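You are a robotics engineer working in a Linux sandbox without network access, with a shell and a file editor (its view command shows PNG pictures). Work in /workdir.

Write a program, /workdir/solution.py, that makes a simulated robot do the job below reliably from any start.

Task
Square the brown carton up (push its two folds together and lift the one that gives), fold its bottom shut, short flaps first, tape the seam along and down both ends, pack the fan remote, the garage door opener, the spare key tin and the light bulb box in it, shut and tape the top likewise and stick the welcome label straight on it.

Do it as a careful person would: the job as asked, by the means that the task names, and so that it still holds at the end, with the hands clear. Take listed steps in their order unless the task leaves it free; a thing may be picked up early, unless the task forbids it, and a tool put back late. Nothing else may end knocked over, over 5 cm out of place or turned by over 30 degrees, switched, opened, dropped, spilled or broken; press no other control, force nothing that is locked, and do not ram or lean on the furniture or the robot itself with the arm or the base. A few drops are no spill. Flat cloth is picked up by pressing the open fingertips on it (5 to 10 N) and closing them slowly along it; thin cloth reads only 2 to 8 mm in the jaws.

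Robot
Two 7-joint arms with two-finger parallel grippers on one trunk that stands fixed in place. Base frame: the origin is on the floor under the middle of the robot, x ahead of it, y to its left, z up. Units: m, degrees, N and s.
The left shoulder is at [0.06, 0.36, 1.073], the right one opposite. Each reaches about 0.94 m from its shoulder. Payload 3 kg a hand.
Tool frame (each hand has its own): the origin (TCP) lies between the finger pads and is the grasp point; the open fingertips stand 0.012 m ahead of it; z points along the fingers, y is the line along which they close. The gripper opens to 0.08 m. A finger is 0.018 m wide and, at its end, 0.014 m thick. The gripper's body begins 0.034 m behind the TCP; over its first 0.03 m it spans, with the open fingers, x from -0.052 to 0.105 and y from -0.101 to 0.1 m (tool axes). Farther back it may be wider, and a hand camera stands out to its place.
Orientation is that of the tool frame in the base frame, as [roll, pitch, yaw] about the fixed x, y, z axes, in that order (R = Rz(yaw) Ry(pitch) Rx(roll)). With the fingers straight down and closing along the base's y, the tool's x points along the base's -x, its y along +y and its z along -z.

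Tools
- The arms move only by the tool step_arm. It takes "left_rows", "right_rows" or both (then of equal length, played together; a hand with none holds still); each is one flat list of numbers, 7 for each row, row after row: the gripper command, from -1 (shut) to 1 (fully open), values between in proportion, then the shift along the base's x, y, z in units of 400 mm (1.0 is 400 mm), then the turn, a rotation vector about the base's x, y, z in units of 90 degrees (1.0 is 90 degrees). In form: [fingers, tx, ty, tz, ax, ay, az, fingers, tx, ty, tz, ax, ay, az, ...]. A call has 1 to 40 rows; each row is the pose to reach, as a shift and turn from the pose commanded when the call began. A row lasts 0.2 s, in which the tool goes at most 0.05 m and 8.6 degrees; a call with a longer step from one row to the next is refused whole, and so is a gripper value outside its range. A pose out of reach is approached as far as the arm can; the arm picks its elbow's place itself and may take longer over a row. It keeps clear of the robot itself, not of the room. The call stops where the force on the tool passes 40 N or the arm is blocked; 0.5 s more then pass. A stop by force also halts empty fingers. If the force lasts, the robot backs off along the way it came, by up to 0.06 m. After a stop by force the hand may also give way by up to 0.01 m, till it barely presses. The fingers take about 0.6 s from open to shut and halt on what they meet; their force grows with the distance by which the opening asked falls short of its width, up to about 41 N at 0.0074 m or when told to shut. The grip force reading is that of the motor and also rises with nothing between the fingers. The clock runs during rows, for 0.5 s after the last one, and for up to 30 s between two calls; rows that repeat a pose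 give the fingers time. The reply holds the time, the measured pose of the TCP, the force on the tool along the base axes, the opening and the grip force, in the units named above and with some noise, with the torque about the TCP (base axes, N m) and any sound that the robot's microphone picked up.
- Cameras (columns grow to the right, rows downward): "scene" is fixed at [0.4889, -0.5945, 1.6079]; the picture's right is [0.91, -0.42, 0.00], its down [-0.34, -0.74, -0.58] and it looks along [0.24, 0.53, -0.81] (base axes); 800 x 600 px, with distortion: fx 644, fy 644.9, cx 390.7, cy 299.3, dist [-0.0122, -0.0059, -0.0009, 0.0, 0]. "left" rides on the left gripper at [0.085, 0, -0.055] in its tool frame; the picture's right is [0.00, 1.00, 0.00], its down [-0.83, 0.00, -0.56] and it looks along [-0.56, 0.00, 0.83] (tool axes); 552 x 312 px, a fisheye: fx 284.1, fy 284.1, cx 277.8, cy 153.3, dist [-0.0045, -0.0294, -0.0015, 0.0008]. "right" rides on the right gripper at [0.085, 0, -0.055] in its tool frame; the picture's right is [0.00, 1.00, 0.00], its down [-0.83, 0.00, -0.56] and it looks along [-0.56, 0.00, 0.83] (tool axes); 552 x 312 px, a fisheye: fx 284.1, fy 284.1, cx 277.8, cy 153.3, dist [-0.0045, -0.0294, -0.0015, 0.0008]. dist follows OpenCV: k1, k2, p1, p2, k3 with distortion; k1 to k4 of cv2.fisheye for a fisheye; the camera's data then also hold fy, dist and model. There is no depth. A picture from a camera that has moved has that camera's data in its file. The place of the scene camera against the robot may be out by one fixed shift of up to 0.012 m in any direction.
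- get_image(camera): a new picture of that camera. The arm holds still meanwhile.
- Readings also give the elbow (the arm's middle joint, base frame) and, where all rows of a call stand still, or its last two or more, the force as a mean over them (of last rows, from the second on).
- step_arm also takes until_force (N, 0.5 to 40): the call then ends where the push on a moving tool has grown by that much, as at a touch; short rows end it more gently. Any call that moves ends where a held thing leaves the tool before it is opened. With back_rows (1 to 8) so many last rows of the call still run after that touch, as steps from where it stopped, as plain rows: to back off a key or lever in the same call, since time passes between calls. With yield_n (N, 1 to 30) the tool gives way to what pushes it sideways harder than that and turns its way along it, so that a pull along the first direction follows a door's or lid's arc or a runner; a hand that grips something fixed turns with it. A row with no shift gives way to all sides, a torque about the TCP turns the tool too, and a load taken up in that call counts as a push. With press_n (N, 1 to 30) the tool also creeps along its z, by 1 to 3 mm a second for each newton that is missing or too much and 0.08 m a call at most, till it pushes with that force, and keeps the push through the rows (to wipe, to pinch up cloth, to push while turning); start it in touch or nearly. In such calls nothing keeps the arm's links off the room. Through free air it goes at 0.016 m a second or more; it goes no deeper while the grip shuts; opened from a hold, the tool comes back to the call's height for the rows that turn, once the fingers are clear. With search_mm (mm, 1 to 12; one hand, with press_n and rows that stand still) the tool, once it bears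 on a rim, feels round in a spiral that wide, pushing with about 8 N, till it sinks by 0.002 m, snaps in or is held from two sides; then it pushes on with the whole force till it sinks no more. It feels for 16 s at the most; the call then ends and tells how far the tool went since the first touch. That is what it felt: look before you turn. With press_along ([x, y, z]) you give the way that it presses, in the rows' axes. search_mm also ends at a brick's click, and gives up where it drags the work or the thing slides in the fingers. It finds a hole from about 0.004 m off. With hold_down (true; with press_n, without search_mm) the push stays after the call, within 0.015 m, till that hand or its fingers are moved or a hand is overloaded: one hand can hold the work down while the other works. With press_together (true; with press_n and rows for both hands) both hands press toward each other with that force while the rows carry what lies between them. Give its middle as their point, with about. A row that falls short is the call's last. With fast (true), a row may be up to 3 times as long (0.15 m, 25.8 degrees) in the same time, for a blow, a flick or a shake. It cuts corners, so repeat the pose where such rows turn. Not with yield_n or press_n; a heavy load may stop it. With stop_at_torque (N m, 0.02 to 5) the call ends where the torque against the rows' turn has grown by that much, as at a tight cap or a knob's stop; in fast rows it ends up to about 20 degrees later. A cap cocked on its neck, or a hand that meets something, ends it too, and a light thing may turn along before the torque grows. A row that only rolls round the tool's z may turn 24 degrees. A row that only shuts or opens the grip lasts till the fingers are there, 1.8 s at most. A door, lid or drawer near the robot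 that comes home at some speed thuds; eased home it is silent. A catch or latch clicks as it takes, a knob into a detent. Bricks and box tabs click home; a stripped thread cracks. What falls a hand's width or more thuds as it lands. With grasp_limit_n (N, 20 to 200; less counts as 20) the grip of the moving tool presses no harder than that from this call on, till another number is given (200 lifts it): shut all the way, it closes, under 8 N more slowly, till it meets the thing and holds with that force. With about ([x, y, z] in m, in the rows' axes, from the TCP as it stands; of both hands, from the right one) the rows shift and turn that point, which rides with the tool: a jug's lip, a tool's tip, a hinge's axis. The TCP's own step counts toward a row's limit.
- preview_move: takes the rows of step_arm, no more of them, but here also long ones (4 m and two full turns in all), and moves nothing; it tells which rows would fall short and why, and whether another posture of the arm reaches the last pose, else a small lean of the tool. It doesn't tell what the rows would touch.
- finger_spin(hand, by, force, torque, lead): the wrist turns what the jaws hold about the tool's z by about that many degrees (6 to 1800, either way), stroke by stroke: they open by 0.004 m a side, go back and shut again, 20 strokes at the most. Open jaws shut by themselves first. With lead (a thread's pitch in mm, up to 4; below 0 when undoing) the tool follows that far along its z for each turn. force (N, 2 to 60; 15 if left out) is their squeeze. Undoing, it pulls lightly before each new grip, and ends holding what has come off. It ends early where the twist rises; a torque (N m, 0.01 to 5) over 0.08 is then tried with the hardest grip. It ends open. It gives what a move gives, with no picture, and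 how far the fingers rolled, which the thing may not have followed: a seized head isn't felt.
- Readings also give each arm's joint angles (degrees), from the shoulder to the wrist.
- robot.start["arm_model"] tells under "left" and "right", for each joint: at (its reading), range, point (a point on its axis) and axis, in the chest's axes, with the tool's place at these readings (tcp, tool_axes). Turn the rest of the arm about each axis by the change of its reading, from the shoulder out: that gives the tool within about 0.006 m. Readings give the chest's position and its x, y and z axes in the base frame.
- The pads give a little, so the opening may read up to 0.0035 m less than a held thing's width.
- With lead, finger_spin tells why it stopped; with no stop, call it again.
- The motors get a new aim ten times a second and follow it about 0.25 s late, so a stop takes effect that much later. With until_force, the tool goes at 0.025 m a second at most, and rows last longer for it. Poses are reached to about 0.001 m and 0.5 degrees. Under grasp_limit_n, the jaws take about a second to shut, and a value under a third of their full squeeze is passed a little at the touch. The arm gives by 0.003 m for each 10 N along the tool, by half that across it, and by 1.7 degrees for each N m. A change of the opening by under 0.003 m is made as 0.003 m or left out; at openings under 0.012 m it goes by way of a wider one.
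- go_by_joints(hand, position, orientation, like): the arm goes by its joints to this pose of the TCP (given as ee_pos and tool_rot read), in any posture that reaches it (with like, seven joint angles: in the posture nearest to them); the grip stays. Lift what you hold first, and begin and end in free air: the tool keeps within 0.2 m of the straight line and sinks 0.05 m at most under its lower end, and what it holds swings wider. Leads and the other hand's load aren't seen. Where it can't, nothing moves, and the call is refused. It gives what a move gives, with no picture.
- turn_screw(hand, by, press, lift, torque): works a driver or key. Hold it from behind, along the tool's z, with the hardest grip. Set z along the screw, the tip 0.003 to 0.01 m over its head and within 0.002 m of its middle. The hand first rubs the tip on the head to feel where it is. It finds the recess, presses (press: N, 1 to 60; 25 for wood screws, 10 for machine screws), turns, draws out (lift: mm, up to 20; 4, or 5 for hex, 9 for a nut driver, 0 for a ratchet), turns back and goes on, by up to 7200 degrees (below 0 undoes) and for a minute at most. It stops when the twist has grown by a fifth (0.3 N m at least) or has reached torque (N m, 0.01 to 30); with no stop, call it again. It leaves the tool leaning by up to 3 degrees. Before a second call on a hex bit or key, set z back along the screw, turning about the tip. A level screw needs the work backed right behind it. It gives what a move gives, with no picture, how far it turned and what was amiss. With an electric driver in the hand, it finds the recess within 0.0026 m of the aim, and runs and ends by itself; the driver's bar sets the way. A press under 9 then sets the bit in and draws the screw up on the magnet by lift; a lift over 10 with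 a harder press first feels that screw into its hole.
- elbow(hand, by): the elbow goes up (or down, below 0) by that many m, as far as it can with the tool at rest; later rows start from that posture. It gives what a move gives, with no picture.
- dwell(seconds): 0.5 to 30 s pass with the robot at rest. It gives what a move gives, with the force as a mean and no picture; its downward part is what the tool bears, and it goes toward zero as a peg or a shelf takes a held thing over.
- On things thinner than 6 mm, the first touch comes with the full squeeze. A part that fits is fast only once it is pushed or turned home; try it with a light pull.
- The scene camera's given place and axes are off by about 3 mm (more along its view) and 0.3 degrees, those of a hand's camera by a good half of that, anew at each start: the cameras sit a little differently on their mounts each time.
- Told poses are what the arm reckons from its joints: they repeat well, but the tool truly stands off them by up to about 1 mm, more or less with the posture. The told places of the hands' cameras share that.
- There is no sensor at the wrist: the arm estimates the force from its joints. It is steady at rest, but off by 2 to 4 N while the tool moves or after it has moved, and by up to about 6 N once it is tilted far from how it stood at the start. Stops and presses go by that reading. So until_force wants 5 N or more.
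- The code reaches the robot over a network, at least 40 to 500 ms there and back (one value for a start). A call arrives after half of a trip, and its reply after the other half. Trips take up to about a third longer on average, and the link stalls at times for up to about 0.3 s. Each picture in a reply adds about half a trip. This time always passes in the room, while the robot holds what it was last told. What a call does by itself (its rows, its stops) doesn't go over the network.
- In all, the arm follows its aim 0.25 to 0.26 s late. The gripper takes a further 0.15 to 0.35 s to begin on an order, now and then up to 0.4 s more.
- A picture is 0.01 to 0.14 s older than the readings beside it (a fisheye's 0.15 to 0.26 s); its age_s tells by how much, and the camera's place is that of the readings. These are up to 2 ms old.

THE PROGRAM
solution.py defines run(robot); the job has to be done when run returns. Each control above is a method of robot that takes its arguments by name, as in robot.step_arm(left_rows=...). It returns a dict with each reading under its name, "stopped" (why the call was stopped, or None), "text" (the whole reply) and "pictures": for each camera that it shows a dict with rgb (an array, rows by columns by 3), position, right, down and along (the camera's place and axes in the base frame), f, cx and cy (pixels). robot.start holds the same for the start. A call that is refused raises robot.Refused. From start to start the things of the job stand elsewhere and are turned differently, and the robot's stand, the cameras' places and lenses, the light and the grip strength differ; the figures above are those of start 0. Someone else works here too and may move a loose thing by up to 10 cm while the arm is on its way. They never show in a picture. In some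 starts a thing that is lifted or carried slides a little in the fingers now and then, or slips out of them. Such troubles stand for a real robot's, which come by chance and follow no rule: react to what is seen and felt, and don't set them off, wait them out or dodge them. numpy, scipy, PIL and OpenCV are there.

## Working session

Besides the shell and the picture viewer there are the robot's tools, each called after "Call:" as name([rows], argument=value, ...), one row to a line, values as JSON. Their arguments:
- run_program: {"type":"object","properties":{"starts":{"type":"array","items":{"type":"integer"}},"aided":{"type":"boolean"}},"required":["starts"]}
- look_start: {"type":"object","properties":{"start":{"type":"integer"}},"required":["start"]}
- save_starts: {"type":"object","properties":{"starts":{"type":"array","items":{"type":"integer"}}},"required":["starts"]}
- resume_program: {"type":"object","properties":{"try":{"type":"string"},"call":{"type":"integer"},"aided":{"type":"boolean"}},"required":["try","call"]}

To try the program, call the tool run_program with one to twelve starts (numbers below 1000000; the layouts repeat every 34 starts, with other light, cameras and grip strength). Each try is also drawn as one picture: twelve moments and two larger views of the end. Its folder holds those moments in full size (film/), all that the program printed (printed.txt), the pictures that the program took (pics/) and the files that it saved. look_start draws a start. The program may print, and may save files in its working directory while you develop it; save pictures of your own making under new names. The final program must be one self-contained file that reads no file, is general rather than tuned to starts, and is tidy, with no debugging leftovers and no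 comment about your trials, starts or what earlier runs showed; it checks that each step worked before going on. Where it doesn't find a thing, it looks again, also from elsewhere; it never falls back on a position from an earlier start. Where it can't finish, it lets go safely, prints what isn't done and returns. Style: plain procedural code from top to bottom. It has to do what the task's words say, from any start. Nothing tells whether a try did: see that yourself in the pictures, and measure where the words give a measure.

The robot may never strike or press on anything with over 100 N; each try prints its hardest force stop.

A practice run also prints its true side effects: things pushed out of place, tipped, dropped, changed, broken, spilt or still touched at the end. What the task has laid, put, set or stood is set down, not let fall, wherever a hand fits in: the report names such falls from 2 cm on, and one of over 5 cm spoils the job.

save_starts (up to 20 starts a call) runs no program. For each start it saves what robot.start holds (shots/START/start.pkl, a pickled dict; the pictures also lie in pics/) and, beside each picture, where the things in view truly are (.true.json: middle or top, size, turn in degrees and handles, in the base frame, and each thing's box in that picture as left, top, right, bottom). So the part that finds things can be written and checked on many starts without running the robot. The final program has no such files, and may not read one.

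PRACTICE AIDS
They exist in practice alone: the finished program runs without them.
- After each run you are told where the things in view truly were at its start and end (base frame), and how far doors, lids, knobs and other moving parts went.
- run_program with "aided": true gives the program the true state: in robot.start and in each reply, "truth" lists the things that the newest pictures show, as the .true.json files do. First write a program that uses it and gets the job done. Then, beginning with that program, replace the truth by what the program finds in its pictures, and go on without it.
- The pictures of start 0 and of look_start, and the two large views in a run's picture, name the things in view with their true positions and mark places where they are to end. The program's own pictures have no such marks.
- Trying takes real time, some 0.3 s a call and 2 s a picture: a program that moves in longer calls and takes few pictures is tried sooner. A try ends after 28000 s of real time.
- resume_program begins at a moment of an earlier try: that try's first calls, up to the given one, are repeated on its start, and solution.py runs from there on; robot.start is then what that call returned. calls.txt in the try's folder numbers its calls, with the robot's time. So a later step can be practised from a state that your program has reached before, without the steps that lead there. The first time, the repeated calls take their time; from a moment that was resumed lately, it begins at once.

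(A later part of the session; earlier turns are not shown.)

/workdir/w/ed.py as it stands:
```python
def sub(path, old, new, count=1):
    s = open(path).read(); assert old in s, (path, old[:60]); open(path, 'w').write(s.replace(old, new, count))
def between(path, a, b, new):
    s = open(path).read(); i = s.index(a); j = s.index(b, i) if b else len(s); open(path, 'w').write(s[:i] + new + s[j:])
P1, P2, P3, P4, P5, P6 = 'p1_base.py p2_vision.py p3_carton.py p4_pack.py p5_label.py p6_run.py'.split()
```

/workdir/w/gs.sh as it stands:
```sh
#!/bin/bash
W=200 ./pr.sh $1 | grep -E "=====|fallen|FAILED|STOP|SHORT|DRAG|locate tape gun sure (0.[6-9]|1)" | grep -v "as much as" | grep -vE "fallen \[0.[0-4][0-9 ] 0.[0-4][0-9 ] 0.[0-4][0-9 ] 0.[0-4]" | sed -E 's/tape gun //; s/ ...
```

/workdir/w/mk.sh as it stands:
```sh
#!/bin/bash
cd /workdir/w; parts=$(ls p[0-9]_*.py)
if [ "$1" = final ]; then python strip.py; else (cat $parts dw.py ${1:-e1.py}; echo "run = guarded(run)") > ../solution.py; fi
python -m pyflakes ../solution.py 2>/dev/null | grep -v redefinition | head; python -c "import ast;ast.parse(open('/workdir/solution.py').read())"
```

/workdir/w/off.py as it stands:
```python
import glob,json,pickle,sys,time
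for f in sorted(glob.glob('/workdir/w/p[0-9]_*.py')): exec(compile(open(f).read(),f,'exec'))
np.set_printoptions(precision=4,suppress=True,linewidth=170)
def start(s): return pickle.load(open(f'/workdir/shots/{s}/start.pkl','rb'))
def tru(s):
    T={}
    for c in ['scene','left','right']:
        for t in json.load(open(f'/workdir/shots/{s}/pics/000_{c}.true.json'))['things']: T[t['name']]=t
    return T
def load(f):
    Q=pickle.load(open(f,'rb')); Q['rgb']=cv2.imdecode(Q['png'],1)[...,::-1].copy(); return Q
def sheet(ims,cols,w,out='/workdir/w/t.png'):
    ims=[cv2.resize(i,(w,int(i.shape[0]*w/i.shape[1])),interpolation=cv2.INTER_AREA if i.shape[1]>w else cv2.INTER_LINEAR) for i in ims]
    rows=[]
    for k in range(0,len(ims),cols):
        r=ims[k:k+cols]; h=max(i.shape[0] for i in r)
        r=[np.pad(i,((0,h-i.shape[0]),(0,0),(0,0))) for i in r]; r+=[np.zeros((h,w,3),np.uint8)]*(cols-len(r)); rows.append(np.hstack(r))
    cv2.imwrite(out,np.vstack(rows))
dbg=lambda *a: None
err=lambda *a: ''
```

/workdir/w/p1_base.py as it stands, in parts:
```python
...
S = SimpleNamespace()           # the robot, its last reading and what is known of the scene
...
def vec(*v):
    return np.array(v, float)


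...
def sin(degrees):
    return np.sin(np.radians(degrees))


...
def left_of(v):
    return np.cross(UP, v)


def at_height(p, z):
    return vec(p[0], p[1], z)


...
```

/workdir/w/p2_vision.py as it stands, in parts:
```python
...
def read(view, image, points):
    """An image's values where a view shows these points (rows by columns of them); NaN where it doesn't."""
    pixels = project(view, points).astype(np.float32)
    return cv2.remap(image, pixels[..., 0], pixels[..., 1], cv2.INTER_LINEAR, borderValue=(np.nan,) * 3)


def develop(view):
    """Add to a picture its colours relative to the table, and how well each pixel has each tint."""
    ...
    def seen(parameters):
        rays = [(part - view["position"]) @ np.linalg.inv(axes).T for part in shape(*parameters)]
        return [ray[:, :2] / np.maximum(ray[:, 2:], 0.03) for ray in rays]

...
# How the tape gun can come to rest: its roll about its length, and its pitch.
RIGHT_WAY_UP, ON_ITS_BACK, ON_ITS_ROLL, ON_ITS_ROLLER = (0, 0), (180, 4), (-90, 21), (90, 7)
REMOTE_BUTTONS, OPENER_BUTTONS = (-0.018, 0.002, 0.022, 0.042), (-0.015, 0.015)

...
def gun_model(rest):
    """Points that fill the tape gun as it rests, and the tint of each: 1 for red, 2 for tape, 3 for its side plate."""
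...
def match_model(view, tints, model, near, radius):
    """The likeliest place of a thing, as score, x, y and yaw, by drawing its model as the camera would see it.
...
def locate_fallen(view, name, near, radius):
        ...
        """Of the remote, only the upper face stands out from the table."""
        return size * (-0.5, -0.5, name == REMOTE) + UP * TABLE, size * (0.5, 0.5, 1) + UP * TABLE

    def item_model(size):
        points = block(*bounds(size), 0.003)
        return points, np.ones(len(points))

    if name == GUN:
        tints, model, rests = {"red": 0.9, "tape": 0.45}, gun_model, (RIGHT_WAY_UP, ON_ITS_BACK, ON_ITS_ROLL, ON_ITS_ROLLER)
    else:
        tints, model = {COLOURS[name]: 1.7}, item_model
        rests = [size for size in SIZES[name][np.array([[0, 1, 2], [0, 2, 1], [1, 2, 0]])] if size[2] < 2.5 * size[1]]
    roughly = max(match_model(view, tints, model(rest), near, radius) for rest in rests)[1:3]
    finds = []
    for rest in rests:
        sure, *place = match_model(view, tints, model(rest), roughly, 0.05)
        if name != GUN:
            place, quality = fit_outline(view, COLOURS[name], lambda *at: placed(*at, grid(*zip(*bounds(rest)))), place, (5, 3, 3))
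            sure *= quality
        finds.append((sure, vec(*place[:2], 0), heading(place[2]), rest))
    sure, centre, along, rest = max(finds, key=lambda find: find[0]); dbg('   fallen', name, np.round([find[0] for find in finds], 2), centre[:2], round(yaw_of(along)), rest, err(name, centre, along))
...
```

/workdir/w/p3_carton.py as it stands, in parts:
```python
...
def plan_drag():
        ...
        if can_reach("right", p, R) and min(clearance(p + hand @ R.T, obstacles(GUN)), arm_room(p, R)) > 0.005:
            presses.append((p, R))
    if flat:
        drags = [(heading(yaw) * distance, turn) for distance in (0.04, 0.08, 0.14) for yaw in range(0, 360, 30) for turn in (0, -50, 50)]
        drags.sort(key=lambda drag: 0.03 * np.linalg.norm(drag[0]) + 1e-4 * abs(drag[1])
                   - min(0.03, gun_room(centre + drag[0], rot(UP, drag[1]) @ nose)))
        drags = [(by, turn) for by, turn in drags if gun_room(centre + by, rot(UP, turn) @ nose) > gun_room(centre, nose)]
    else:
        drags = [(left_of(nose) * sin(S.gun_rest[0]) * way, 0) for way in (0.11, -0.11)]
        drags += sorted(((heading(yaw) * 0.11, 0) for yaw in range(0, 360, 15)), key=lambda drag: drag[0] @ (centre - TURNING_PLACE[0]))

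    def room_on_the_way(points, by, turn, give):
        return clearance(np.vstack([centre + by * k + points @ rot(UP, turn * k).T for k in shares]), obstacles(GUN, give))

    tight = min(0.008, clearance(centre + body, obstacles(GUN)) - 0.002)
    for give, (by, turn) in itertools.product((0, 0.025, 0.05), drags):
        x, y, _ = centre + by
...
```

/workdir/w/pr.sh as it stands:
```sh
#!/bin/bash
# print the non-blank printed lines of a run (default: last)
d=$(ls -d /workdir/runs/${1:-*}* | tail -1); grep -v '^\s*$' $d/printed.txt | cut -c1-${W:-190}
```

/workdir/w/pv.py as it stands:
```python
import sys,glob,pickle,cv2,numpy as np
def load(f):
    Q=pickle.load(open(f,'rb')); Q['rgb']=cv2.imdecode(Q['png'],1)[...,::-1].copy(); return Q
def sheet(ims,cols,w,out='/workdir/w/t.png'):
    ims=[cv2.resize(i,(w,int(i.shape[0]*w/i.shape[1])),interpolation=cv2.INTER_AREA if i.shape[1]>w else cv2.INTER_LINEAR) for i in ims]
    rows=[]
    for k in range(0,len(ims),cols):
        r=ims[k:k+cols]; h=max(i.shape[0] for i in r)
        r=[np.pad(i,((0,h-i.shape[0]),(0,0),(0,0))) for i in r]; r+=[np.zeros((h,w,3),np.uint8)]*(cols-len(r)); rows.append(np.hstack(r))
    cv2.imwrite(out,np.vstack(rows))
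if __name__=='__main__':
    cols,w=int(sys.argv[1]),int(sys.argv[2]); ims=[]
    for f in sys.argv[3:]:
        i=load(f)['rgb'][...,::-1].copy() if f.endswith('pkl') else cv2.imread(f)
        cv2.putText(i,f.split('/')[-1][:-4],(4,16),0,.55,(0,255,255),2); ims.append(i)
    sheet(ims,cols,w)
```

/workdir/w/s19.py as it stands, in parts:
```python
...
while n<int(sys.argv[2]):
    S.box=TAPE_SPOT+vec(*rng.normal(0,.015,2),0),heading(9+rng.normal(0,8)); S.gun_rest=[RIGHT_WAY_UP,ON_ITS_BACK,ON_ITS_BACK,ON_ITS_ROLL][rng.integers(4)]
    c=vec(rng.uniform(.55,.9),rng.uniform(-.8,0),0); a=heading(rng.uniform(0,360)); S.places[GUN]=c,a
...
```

Call:
resume_program(try="090_start144", call=127, aided=true)

```text
start 144: the program ran to its end; ended at 668 s after 168 calls; force stops 0; side effects: none; picture: runs/107_start144/film.png
truly, at the start (base frame, m): brown carton middle [0.619, -0.122, 0.742], turned -75.0 degrees; fan remote middle [0.628, 0.153, 0.75], turned -2.0 degrees; brown carton inside top [0.576, -0.134, 0.823], turned -75.0 degrees; garage door opener middle [0.51, 0.198, 0.75], turned 69.0 degrees; spare key tin middle [0.556, 0.056, 0.752], turned -43.0 degrees; light bulb box middle [0.713, 0.216, 0.759], turned -176.0 degrees; welcome label middle [0.759, 0.098, 0.815], turned -85.0 degrees; brown carton left bottom flap middle [0.527, -0.116, 0.748], turned to 0.0 degrees (shut 90.0, open 0.0); brown carton front bottom flap middle [0.531, -0.146, 0.742], turned to 0.0 degrees (shut 90.0, open 0.0); brown carton left wall middle [0.611, -0.093, 0.748], turned to 2.0 degrees (shut 90.0, open 0.0); label feeder middle [0.785, 0.1, 0.777], turned -85.0 degrees; brown carton back bottom flap middle [0.573, -0.301, 0.751],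 turned to 0.0 degrees (shut 90.0, open 0.0); brown carton back wall middle [0.661, -0.277, 0.751], turned to 178.0 degrees (shut 90.0, open 0.0); brown carton left top flap middle [0.696, -0.07, 0.748], turned to 0.0 degrees (shut 90.0, open 0.0); brown carton right bottom flap middle [0.585, -0.329, 0.745], turned to -0.0 degrees (shut 90.0, open 0.0); brown carton front top flap middle [0.707, -0.098, 0.742], turned to 0.0 degrees (shut 90.0, open 0.0)
truly, at the end (base frame, m): brown carton middle [0.609, -0.589, 0.871], turned 6.0 degrees; fan remote middle [0.628, 0.153, 0.75], turned -2.0 degrees; brown carton inside top [0.6, -0.508, 0.916], turned 6.0 degrees; garage door opener middle [0.51, 0.198, 0.75], turned 69.0 degrees; spare key tin middle [0.556, 0.056, 0.752], turned -43.0 degrees; light bulb box middle [0.713, 0.216, 0.759], turned -176.0 degrees; welcome label middle [0.759, 0.098, 0.815], turned -85.0 degrees; brown carton front bottom flap middle [0.606, -0.563, 0.953], turned to 40.9 degrees (shut 90.0, open 0.0); brown carton back bottom flap middle [0.596, -0.453, 0.953], turned to 41.4 degrees (shut 90.0, open 0.0); brown carton right bottom flap middle [0.672, -0.5, 0.918], turned to 89.7 degrees (shut 90.0, open 0.0); brown carton left bottom flap middle [0.53, -0.515, 0.918], turned to 90.1 degrees (shut 90.0, open 0.0); brown carton right wall middle [0.712, -0.496, 0.871], turned to 89.5 degrees (shut 90.0, open 0.0); brown carton back wall middle [0.593, -0.426, 0.871], turned to 90.5 degrees (shut 90.0, open 0.0); brown carton left wall middle [0.489, -0.519, 0.871], turned to 89.5 degrees (shut 90.0, open 0.0); brown carton front top flap middle [0.608, -0.589, 0.78], turned to 0.4 degrees (shut 90.0, open 0.0); brown carton right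 top flap middle [0.712, -0.496, 0.784], turned to -0.0 degrees (shut 90.0, open 0.0)
truly, parts that move: brown carton left bottom flap turns from 90 (shut) to 0 (open) degrees: 0 at the start, 0 to 90.3 on the way, 90.1 at the end; brown carton front bottom flap turns from 90 (shut) to 0 (open) degrees: 0 at the start, 0 to 68 on the way, 40.9 at the end; brown carton left wall turns from 90 (shut) to 0 (open) degrees: 2 at the start, 2 to 89.5 on the way, 89.5 at the end; brown carton back bottom flap turns from 90 (shut) to 0 (open) degrees: 0 at the start, 0 to 72.5 on the way, 41.4 at the end; brown carton back wall turns from 90 (shut) to 0 (open) degrees: 178 at the start, 90.5 to 178 on the way, 90.5 at the end; brown carton left top flap turns from 90 (shut) to 0 (open) degrees: 0 at the start, 0 to 0 on the way, 0 at the end; brown carton right bottom flap turns from 90 (shut) to 0 (open) degrees: -0 at the start, -0 to 89.8 on the way, 89.7 at the end; brown carton front top flap turns from 90 (shut) to 0 (open) degrees: 0 at the start, 0 to 0.9 on the way, 0.4 at the end
] [ 0.352 -0.952] 90 (-90, 21) 
FAILED Failed("the tape gun can't be found") ['run:1874', 'bring_gun:1030', 'see:849', 'search:805']
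 t668 |l [0.42, 0.3, 1.121] F[-1.0, 0.3, -0.4] w0.08 |r [0.619, -0.56, 1.046] F[0.5, 2.6, 0.3] w0.08
  q [22, -35, -11, 144, -7, 71, 15] [-6, 9, -14, 111, 2, 60, 55]
```

```bash
cd /workdir/w; N=100 ./gs.sh 107
```

```text
L [ 0.65 -0.80] 0.1 ;
 drop 4 1 t299 6;F [ 0.88 -0.10] -54 (180, 4) ;F [ 0.86 -0.10] -102 (-90, 21) ;F [ 0.90 -0.10] -78 (180, 4) ;F [ 0.91 -0.10] -78 (180, 4) ;F [ 0.85 -0.38] 36 (180, 4) ;F [0.83 0.08] 132 (90, 7) ;F [ 0.90 -0.10] -78 (180, 4) ;F [0.45 0.1 ] 156 (180, 4) ;F [ 0.40 -0.89] -96 (90, 7) ;F [0.76 0.02] 180 (90, 7) ;F [ 0.89 -0.17] -114 (90, 7) ;F [ 0.90 -0.10] -78 (180, 4) ;F [0.51 0.10] 126 (180, 4) ;F [ 0.29 -0.12] -66 (-90, 21) ;F [ 0.46 -0.43] -126 (180, 4) ;F [ 0.88 -0.11] 114 (90, 7) ;F [ 0.88 -0.12] -114 (-90, 21) ;F [ 0.92 -0.10] -72 (-90, 21) ;F [ 0.88 -0.09 ] -90 (-90, 21) ;F [ 0.89 -0.08] -78 (-90, 21) z0.79 tilt 126;F [ 0.90 -0.10] -78 (180, 4) ;F [ 0.85 -0.38] 36 (180, 4) ;F [0.83 0.08] 132 (90, 7) ;F [ 0.90 -0.10] -78 (180, 4) ;F [0.48 0.06] 138 (0, 0) ;F [ 0.40 -0.98 ] -162 (180, 4) ;F [0.76 0.02] 180 (90, 7) ;F [ 0.88 -0.18] -114 (90, 7) ;F [ 0.90 -0.10] -78 (180, 4) ;F [0.51 0.11] 126 (180, 4) ;F [ 0.32 -0.12] -84 (-90, 21) ;F [ 0.42 -0.48] -114 (-90, 21) ;F [ 0.88 -0.10] 114 (90, 7) ;F [ 0.88 -0.12] -114 (-90, 21) ;F [ 0.92 -0.10] -72 (-90, 21) ;F [ 0.90 -0.10] -78 (180, 4) z0.79 tilt 126;F [ 0.87 -0.09] -96 (-90, 21) z0.79 tilt 126;F [ 0.90 -0.10] -78 (180, 4) z0.79 tilt 126;F [ 0.91 -0.10] -78 (180, 4) ;F [ 0.88 -0.11] -96 (-90, 21) ;F [0.83 0.08] 132 (90, 7) ;F [ 0.90 -0.1 ] -78 (180, 4) ;F [0.84 0.08 ] 138 (180, 4) ;F [ 0.40 -0.96] -156 (180, 4) ;F [ 0.85 -0.12] 156 (90, 7) ;F [ 0.88 -0.16] 36 (0, 0) ;F [ 0.90 -0.10] -78 (180, 4) ;F [ 0.92 -0.09] -78 (-90, 21) ;F [ 0.86 -0.09] -102 (-90, 21) ;F [ 0.42 -0.43] -102 (90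, 7) ;F [ 0.88 -0.11] 114 (90, 7) ;F [ 0.86 -0.15] 6 (0, 0) ;F [ 0.92 -0.10] -72 (-90, 21) ;F [ 0.90 -0.11] -78 (180, 4) z0.79 tilt 126;F [0.78 0.04] 174 (90, 7) ;F [ 0.35 -0.95] 90 (-90, 21) ;FAILED Failed("the can't be found") ['run:1874', 'bring_gun:1030', 'see:849', 'search:805';
```

```bash
cd /workdir/w; W=200 ./pr.sh 107 | grep -E "fallen|  pic" | sed -E 's/tape gun //; s/^ +//; s/([0-9]\.[0-9]{2})[0-9]+/\1/g; s/ +/ /g; s/fallen//' | awk '/^pic/{p=$2 substr($3,1,1); next} {print p, $0}' | cut -c1-75 | sed -n '1,24p'; ls ../runs/107_start144/*.pkl | wc -l
```

```text
5r  [0.12 0.16 0.14 0.12] [ 0.88 -0.10] -54 (180, 4) 
6r  [0.22 0.39 0.4 0.25] [ 0.86 -0.10] -102 (-90, 21) 
7r  [0.21 0.43 0.4 0.28] [ 0.90 -0.10] -78 (180, 4) 
8l  [0.24 0.44 0.38 0.27] [ 0.91 -0.10] -78 (180, 4) 
9r  [0.04 0.06 0.05 0.05] [ 0.85 -0.38] 36 (180, 4) 
10l  [0.15 0.26 0.27 0.33] [0.83 0.08] 132 (90, 7) 
11l  [0.22 0.47 0.35 0.26] [ 0.90 -0.10] -78 (180, 4) 
12r  [0.18 0.18 0.14 0.18] [0.45 0.1 ] 156 (180, 4) 
13r  [0.11 0.12 0.12 0.13] [ 0.40 -0.89] -96 (90, 7) 
14l  [0.09 0.18 0.33 0.35] [0.76 0.02] 180 (90, 7) 
15r  [0.24 0.19 0.24 0.25] [ 0.89 -0.17] -114 (90, 7) 
16l  [0.23 0.48 0.41 0.3 ] [ 0.90 -0.10] -78 (180, 4) 
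17l  [0.15 0.16 0.11 0.15] [0.51 0.10] 126 (180, 4) 
18r  [0.14 0.18 0.22 0.16] [ 0.29 -0.12] -66 (-90, 21) 
19r  [0.13 0.16 0.16 0.16] [ 0.46 -0.43] -126 (180, 4) 
20l  [0.1 0.21 0.15 0.28] [ 0.88 -0.11] 114 (90, 7) 
21r  [0.11 0.16 0.21 0.1 ] [ 0.88 -0.12] -114 (-90, 21) 
22l  [0.28 0.46 0.54 0.46] [ 0.92 -0.10] -72 (-90, 21) 
23r  [0.16 0.29 0.34 0.2 ] [ 0.88 -0.09 ] -90 (-90, 21) 
24r  [0.2 0.38 0.39 0.31] [ 0.89 -0.08] -78 (-90, 21) err [-12. 17.] -3.0 z
25r  [0.25 0.5 0.43 0.31] [ 0.90 -0.10] -78 (180, 4) 
26l  [0.25 0.44 0.39 0.28] [ 0.90 -0.10] -78 (180, 4) 
27r  [0.04 0.06 0.05 0.05] [ 0.85 -0.38] 36 (180, 4) 
28l  [0.14 0.26 0.27 0.33] [0.83 0.08] 132 (90, 7) 
63
```

```bash
cd /workdir/w; R=../runs/107_start144; python pv.py 2 500 $R/v007_right.pkl $R/v011_left.pkl $R/v024_right.pkl $R/v025_right.pkl
```

```text
(no output)
```

View /workdir/w/t.png

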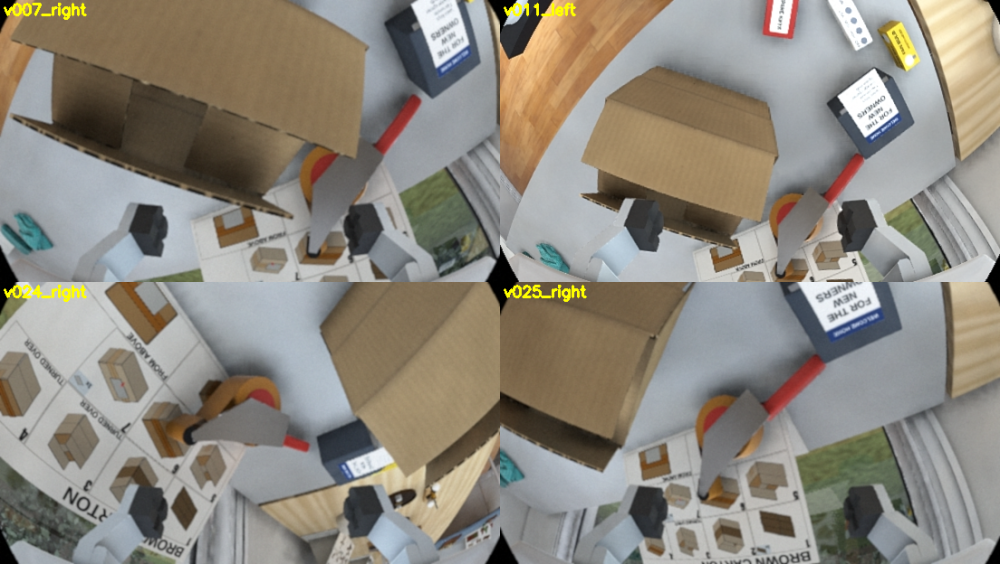

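```bash
cd /workdir/w; cat > s20.py <<'E'
exec(open('off.py').read())
rests=[(0,0),(180,4),(-90,21),(90,7),(-130,12),(-130,22),(130,6),(180,22),(-45,12),(45,5)]
M={r:gun_model(r) for r in rests}
print(rests)
for k in (6,7,8,11,16,22,23,24,25,10,14,15,20):
    f=glob.glob('../runs/107_start144/v%03d_*.pkl'%k)[0]; v=develop(load(f))
    print(k,' '.join('%.2f'%match_model(v,{"red":.9,"tape":.45},M[r],vec(.9,-.1,0),.08)[0] for r in rests))
E
python s20.py
```

```text
[(0, 0), (180, 4), (-90, 21), (90, 7), (-130, 12), (-130, 22), (130, 6), (180, 22), (-45, 12), (45, 5)]
6 0.22 0.40 0.42 0.26 0.38 0.42 0.37 0.43 0.27 0.21
7 0.21 0.44 0.39 0.28 0.51 0.51 0.35 0.32 0.30 0.21
8 0.24 0.44 0.38 0.27 0.47 0.48 0.37 0.32 0.30 0.37
11 0.22 0.47 0.35 0.26 0.49 0.52 0.34 0.38 0.28 0.26
16 0.24 0.47 0.39 0.30 0.52 0.50 0.39 0.33 0.31 0.33
22 0.30 0.46 0.52 0.47 0.57 0.48 0.44 0.29 0.33 0.41
23 0.18 0.31 0.33 0.22 0.33 0.35 0.31 0.24 0.28 0.15
24 0.19 0.37 0.38 0.29 0.43 0.51 0.31 0.35 0.24 0.22
25 0.26 0.50 0.44 0.32 0.56 0.55 0.41 0.35 0.32 0.36
10 0.12 0.19 0.19 0.18 0.17 0.22 0.19 0.14 0.15 0.14
14 0.07 0.17 0.11 0.10 0.22 0.33 0.11 0.11 0.10 0.13
15 0.24 0.28 0.22 0.24 0.40 0.30 0.23 0.23 0.22 0.27
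20 0.10 0.20 0.22 0.27 0.21 0.34 0.21 0.24 0.12 0.21
```

```bash
cd /workdir/w; cat > s20.py <<'E'
exec(open('off.py').read())
rests=[(0,0),(180,4),(-90,21),(90,7),(-130,17),(130,6)]
M={r:gun_model(r) for r in rests}
print(rests); seen=set()
for f in sorted(glob.glob('../runs/10[1-6]_start144/v*.pkl'))[int(sys.argv[1])::2]:
    v=load(f); t=v['truth'].get('red tape gun')
    if not t or v['cam']=='scene' or t['centre'][2]>.83 or t['tilt']<5 or np.linalg.norm(v['poses']['right'][0]-t['centre'])<.15: continue
    key=(*np.round(t['centre'],2),*np.round(v['position'],1))
    if key in seen: continue
    seen.add(key); v=develop(v)
    sc=[match_model(v,{"red":.9,"tape":.45},M[r],at_height(t['centre'],0),.04)[0] for r in rests]
    if max(sc)>.42: print(t['tilt'],np.argmax(sc),' '.join('%.0f'%(100*x) for x in sc),end=' | ')
E
python s20.py 0 & python s20.py 1 > /tmp/o1.txt; wait; cat /tmp/o1.txt
```

```text
[(0, 0), (180, 4), (-90, 21), (90, 7), (-130, 17), (130, 6)]
176 1 30 67 39 40 49 42 | 176 1 28 66 43 34 43 34 | 176 1 25 65 32 34 34 39 | 90 2 23 36 58 37 34 48 | 176 1 33 68 49 33 44 39 | 176 1 26 65 37 39 42 36 | 176 1 38 68 45 33 36 50 | 176 1 22 64 31 35 33 36 | 176 1 29 46 30 24 34 29 | 176 1 26 62 37 37 43 38 | 90 2 29 34 67 59 54 46 | 176 1 25 59 25 34 31 43 | 176 1 31 63 41 37 48 46 | 176 1 26 63 38 39 42 37 | 176 1 25 59 25 36 33 44 | 176 1 26 67 37 40 44 38 | 176 1 33 65 44 36 47 45 | 176 1 37 66 55 35 41 50 | 176 1 26 64 37 38 40 39 | 176 1 21 61 25 36 32 39 | 176 1 32 61 40 35 45 46 | 176 1 34 65 51 36 45 50 | 176 1 31 64 48 42 47 46 | 176 1 30 66 41 37 49 46 | 176 1 29 67 39 38 46 42 | 176 1 35 70 53 36 43 50 | [(0, 0), (180, 4), (-90, 21), (90, 7), (-130, 17), (130, 6)]
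176 1 35 68 44 35 47 46 | 176 1 25 58 24 36 33 43 | 176 1 25 59 35 34 37 34 | 176 1 30 49 37 27 38 34 | 176 1 27 45 19 26 29 33 | 176 1 26 64 39 35 43 41 | 176 1 22 63 31 35 33 35 | 176 1 30 60 42 31 41 32 | 176 1 26 61 37 37 42 37 | 90 2 28 37 66 56 61 46 | 176 1 23 57 34 34 34 35 | 176 1 30 62 42 38 48 44 | 176 1 26 62 37 38 41 37 | 176 1 32 65 50 38 43 47 | 176 1 31 63 42 39 53 48 | 176 1 27 68 38 40 45 40 | 176 1 31 63 46 38 51 48 | 176 1 21 59 25 37 32 38 | 176 1 31 61 41 34 46 45 | 176 1 34 65 51 36 45 50 | 176 1 30 62 49 41 47 46 | 176 1 29 66 39 38 47 43 | 176 1 29 65 46 37 45 37 | 176 1 36 66 54 35 42 51 | 
```

```bash
cd /workdir/w; cat > /tmp/e.py <<'E'
from ed import *
sub(P2, """RIGHT_WAY_UP, ON_ITS_BACK, ON_ITS_ROLL, ON_ITS_ROLLER = (0, 0), (180, 4), (-90, 21), (90, 7)
""", """RIGHT_WAY_UP, ON_ITS_BACK = (0, 0), (180, 4)
ON_EDGE_OR_LEANING = (-90, 21), (90, 7), (-130, 17), (130, 6)
""")
sub(P2, "(RIGHT_WAY_UP, ON_ITS_BACK, ON_ITS_ROLL, ON_ITS_ROLLER)", "(RIGHT_WAY_UP, ON_ITS_BACK, *ON_EDGE_OR_LEANING)")
sub(P2, '{"red": 0.9, "tape": 0.45}', '{"red": 1.0, "tape": 0.5}')
sub(P2, "    roughly = max(match_model(view, tints, model(rest), near, radius) for rest in rests)[1:3]", "    roughly = max(match_model(view, tints, model(rest), near, radius) for rest in rests[:4])[1:3]")
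sub(P3, "drags = [(left_of(nose) * sin(S.gun_rest[0]) * way, 0) for way in (0.11, -0.11)]", "drags = [(left_of(nose) * np.sign(S.gun_rest[0]) * way, 0) for way in (0.11, -0.11)]")
sub('s19.py', "ON_ITS_ROLL", "ON_EDGE_OR_LEANING[0]")
E
PYTHONPATH=. python /tmp/e.py; ./mk.sh;  sed -i 's/ | grep -vE "fallen[^|]*| sed/ | awk '"'"'!\/fallen\/ || \/\\[[^]]*0\\.(5[3-9]|[6-9])[^]]*\\] \\[\/'"'"' | sed/' gs.sh; cat gs.sh | cut -c1-260; N=5 ./gs.sh 107
```

```text
#!/bin/bash
W=200 ./pr.sh $1 | grep -E "=====|fallen|FAILED|STOP|SHORT|DRAG|locate tape gun sure (0.[6-9]|1)" | grep -v "as much as" | awk '!/fallen/ || /\[[^]]*0\.(5[3-9]|[6-9])[^]]*\] \[/' | sed -E 's/tape gun //; s/F\[[^]]*\]//g; s/(SHORT t[0-9]+).*/\1/; s/^ +//; s/err
L [ 0.65 -0.80] 0.1 ;
 drop 4 1 t299 6;F [ 0.92 -0.10] -72 (-90, 21) ;FAILED Failed("the can't be found") ['run:1874', 'bring_gun:1030', 'see:849', 'search:805';
```

Call:
resume_program(try="090_start144", call=127, aided=true)

```text
start 144: the program ran to its end; ended at 1672 s after 512 calls; force stops 4, the hardest at 40 N; side effects: none; picture: runs/108_start144/film.png
truly, at the start (base frame, m): brown carton middle [0.619, -0.122, 0.742], turned -75.0 degrees; fan remote middle [0.628, 0.153, 0.75], turned -2.0 degrees; brown carton inside top [0.576, -0.134, 0.823], turned -75.0 degrees; garage door opener middle [0.51, 0.198, 0.75], turned 69.0 degrees; spare key tin middle [0.556, 0.056, 0.752], turned -43.0 degrees; light bulb box middle [0.713, 0.216, 0.759], turned -176.0 degrees; welcome label middle [0.759, 0.098, 0.815], turned -85.0 degrees; brown carton left bottom flap middle [0.527, -0.116, 0.748], turned to 0.0 degrees (shut 90.0, open 0.0); brown carton front bottom flap middle [0.531, -0.146, 0.742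], turned to 0.0 degrees (shut 90.0, open 0.0); brown carton left wall middle [0.611, -0.093, 0.748], turned to 2.0 degrees (shut 90.0, open 0.0); label feeder middle [0.785, 0.1, 0.777], turned -85.0 degrees; brown carton back bottom flap middle [0.573, -0.301, 0.751], turned to 0.0 degrees (shut 90.0, open 0.0); brown carton back wall middle [0.661, -0.277, 0.751], turned to 178.0 degrees (shut 90.0, open 0.0); brown carton left top flap middle [0.696, -0.07, 0.748], turned to 0.0 degrees (shut 90.0, open 0.0); brown carton right bottom flap middle [0.585, -0.329, 0.745], turned to -0.0 degrees (shut 90.0, open 0.0); brown carton front top flap middle [0.707, -0.098, 0.742], turned to 0.0 degrees (shut 90.0, open 0.0)
truly, at the end (base frame, m): brown carton middle [0.598, -0.259, 0.871], turned 28.0 degrees; fan remote middle [0.628, 0.153, 0.75], turned -2.0 degrees; brown carton inside top [0.56, -0.186, 0.916], turned 28.0 degrees; garage door opener middle [0.51, 0.198, 0.75], turned 69.0 degrees; spare key tin middle [0.556, 0.056, 0.752], turned -43.0 degrees; light bulb box middle [0.713, 0.216, 0.759], turned -176.0 degrees; welcome label middle [0.759, 0.098, 0.815], turned -85.0 degrees; red tape gun middle [0.752, -0.423, 0.789], turned -158.0 degrees; brown carton front bottom flap middle [0.584, -0.232, 0.949], turned to 48.3 degrees (shut 90.0, open 0.0); brown carton front top flap middle [0.598, -0.259, 0.78], turned to -0.5 degrees (shut 90.0, open 0.0); brown carton left bottom flap middle [0.5, -0.219, 0.918], turned to 89.6 degrees (shut 90.0, open 0.0); brown carton left wall middle [0.464, -0.236, 0.871], turned to 87.6 degrees (shut 90.0, open 0.0); brown carton right bottom flap middle [0.625, -0.15, 0.919], turned to 89.3 degrees (shut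 90.0, open 0.0); brown carton left top flap middle [0.463, -0.237, 0.784], turned to -0.4 degrees (shut 90.0, open 0.0); brown carton right wall middle [0.662, -0.133, 0.871], turned to 87.6 degrees (shut 90.0, open 0.0); brown carton back bottom flap middle [0.541, -0.136, 0.951], turned to 44.4 degrees (shut 90.0, open 0.0)
truly, parts that move: brown carton left bottom flap turns from 90 (shut) to 0 (open) degrees: 0 at the start, 0 to 90.3 on the way, 89.6 at the end; brown carton front bottom flap turns from 90 (shut) to 0 (open) degrees: 0 at the start, 0 to 87.8 on the way, 48.3 at the end; brown carton left wall turns from 90 (shut) to 0 (open) degrees: 2 at the start, 2 to 92.3 on the way, 87.6 at the end; brown carton back bottom flap turns from 90 (shut) to 0 (open) degrees: 0 at the start, 0 to 80.5 on the way, 44.4 at the end; brown carton back wall turns from 90 (shut) to 0 (open) degrees: 178 at the start, 87.7 to 178 on the way, 92.4 at the end; brown carton left top flap turns from 90 (shut) to 0 (open) degrees: 0 at the start, -1.4 to 0 on the way, -0.4 at the end; brown carton right bottom flap turns from 90 (shut) to 0 (open) degrees: -0 at the start, -0 to 90 on the way, 89.3 at the end; brown carton front top flap turns from 90 (shut) to 0 (open) degrees: 0 at the start, -0.5 to 2.3 on the way, -0.5 at the end
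-0.0285 -0.1063  0.    ] 0 0 [ 0.  0. -1.]
FAILED Failed("the tape gun won't lie where it is put") ['run:1875', 'bring_gun:1051']
 t1672 |l [0.42, 0.3, 1.12] F[-1.6, 0.8, -0.4] w0.08 |r [0.662, -0.462, 0.93] F[-1.9, 1.1, -1.4] w0.0
  q [20, -35, -10, 144, -5, 70, 14] [-8, 20, -2, 113, 1, 47, -190]
```

```bash
cd /workdir/w; N=100 ./gs.sh 108
```

```text
L [ 0.65 -0.80] 0.1 ;
 drop 4 1 t299 6;F [ 0.82 -0.08] -108 (-90, 21) z0.80 tilt 90;F [ 0.82 -0.07] -108 (-90, 21) z0.80 tilt 90;F [ 0.82 -0.08] -108 (-90, 21) z0.80 tilt 90;DRAG [-0.02 -0.10 0. ] 0 0 [ 0.39 0.14 -0.90];F [ 0.83 -0.15] -132 (-90, 21) z0.82 tilt 90;F [ 0.92 -0.09] -120 (90, 7) z0.82 tilt 90;F [ 0.92 -0.10] -126 (90, 7) z0.82 tilt 90;DRAG [-0.08 0.06 -0. ] 0 0 [ 0.39 0.14 -0.90];F [ 0.77 -0.05] -96 (-90, 21) z0.80 tilt 90;DRAG [-0.10 0.01 -0. ] 0 0 [-0. 0. -1.];F [ 0.68 -0.05] -120 (-90, 21) z0.80 tilt 90;DRAG [-0. -0.11 0. ] 0 0 [ 0. 0. -1.];F [ 0.68 -0.14] -108 (-90, 21) z0.78 tilt 90;DRAG [ 0.10 -0.03 0. ] 0 0 [-0. 0. -1.];STOP stopped in row 3 (right hand): the force on the tool passed its limit at 40 N (the re;FAILED Failed('a move of the right hand ended early (stopped in row 3 (right hand): the fo;F [ 0.69 -0.13] -102 (-90, 21) z0.78 tilt 90;F [ 0.68 -0.13] -108 (-90, 21) z0.78 tilt 90;DRAG [ 0.10 -0.03 0. ] 0 0 [-0. 0. -1.];F [ 0.79 -0.16] -102 (-90, 21) z0.78 tilt 90;DRAG [-0.10 0.02 -0. ] 0 0 [-0. 0. -1.];L [ 0.69 -0.14 ] -112.4 ;DRAG [0.04 0. 0. ] 50 0 [-0. 0. -1.];STOP stopped in row 8 (right hand): the force on the tool passed its limit at 40 N (the re;FAILED Failed('a move of the right hand ended early (stopped in row 8 (right hand): the fo;L [ 0.73 -0.14 ] -110.4 ;DRAG [-0.04 0. 0. ] 50 0 [-0. 0. -1.];L [ 0.70 -0.14] -94.1 ;DRAG [0.04 0. 0. ] 50 0 [-0. 0. -1.];STOP stopped in row 4 (right hand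): the force on the tool passed its limit at 40 N (the re;FAILED Failed('a move of the right hand ended early (stopped in row 4 (right hand): the fo;L [ 0.72 -0.14] -92.5 ;DRAG [0.04 0. 0. ] 50 0 [-0. 0. -1.];STOP stopped in row 2 (right hand): the force on the tool passed its limit at 40 N (the re;FAILED Failed('a move of the right hand ended early (stopped in row 2 (right hand): the fo;L [ 0.72 -0.14] -92.5 ;DRAG [0.04 0. 0. ] 50 0 [-0. 0. -1.];L [ 0.77 -0.14 ] -70.2 ;L [ 0.66 -0.8 ] 0.7 ;L [ 0.66 -0.80] 0.7 ; stage shut [ 0.63 -0.35 0. ] 5;BOX [ 0.61 -0.25 0. ] 15; stage shut [ 0.61 -0.24 0. ] 13;
 drop 4 0.75 t820 196;F [ 0.77 -0.14] -78 (0, 0) ;L [ 0.76 -0.15] -80.2 ;L [ 0.76 -0.15] -80.6 ;L [ 0.66 -0.79] 0.7 ;L [ 0.66 -0.80] 0.7 ; stage shut [ 0.60 -0.25 0. ] 5;
 drop 4 0.25 t1018 276;F [ 0.75 -0.23] -96 (-90, 21) z0.78 tilt 90;F [ 0.75 -0.22] -96 (-90, 21) z0.78 tilt 90;DRAG [-0.02 -0.10 0. ] 0 0 [-0.25 -0. -0.96];F [ 0.76 -0.22] -102 (-90, 21) z0.78 tilt 90;DRAG [-0.02 -0.10 0. ] 0 0 [-0.25 -0. -0.96];F [ 0.76 -0.21] -108 (-90, 21) z0.78 tilt 90;F [ 0.76 -0.22] -102 (-90, 21) z0.78 tilt 90;DRAG [-0.02 -0.10 0. ] 0 0 [-0.12 0.22 -0.96];F [ 0.76 -0.20] -108 (-90, 21) z0.78 tilt 90;DRAG [-0.02 -0.10 0. ] 0 0 [-0.19 0.16 -0.96];F [ 0.76 -0.19] -108 (-90, 21) z0.78 tilt 90;DRAG [-0.02 -0.10 0. ] 0 0 [-0.19 0.16 -0.96];F [ 0.76 -0.20] -102 (-90, 21) z0.78 tilt 90;DRAG [-0.02 -0.10 0. ] 0 0 [-0.19 0.16 -0.96];F [ 0.76 -0.24] -120 (-90, 21) z0.81 tilt 90;F [ 0.76 -0.24] -126 (-90, 21) z0.81 tilt 90;DRAG [-0.02 -0.10 0. ] 0 0 [-0.25 -0. -0.96];F [ 0.74 -0.30] -102 (-90, 21) z0.78 tilt 90;F [ 0.74 -0.29] -102 (-90, 21) z0.78 tilt 90;DRAG [-0.02 -0.10 0. ] 0 0 [-0. 0. -1.];F [ 0.74 -0.29] -108 (-90, 21) z0.78 tilt 90;F [ 0.74 -0.28] -108 (-90, 21) z0.78 tilt 90;DRAG [-0.02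 -0.10 0. ] 0 0 [ 0. -0. -1.];F [ 0.74 -0.28] -108 (-90, 21) z0.78 tilt 90;DRAG [-0.02 -0.10 0. ] 0 0 [ 0. -0. -1.];F [ 0.74 -0.28] -108 (-90, 21) z0.78 tilt 90;F [ 0.74 -0.27] -108 (-90, 21) z0.78 tilt 90;DRAG [-0.02 -0.10 0. ] 0 0 [ 0. -0. -1.];F [ 0.74 -0.27] -108 (-90, 21) z0.78 tilt 90;DRAG [-0.02 -0.10 0. ] 0 0 [ 0. -0. -1.];F [ 0.74 -0.32] -126 (-90, 21) z0.81 tilt 90;DRAG [-0.02 -0.10 0. ] 0 0 [ 0. 0. -1.];F [ 0.75 -0.31] -120 (-90, 21) z0.81 tilt 90;F [ 0.74 -0.32] -126 (-90, 21) z0.81 tilt 90;DRAG [-0.02 -0.10 0. ] 0 0 [-0. 0. -1.];F [ 0.72 -0.43] -138 (-90, 21) z0.82 tilt 90;DRAG [-0.07 0.08 -0. ] 0 0 [ 0. -0. -1.];F [ 0.73 -0.34] -162 (-90, 21) z0.81 tilt 90;F [ 0.72 -0.34] -162 (-90, 21) z0.81 tilt 90;DRAG [-0.02 -0.10 0. ] 0 0 [ 0. 0. -1.];FAILED Failed("the won't lie where it is put") ['run:1875', 'bring_gun:1051'];
```

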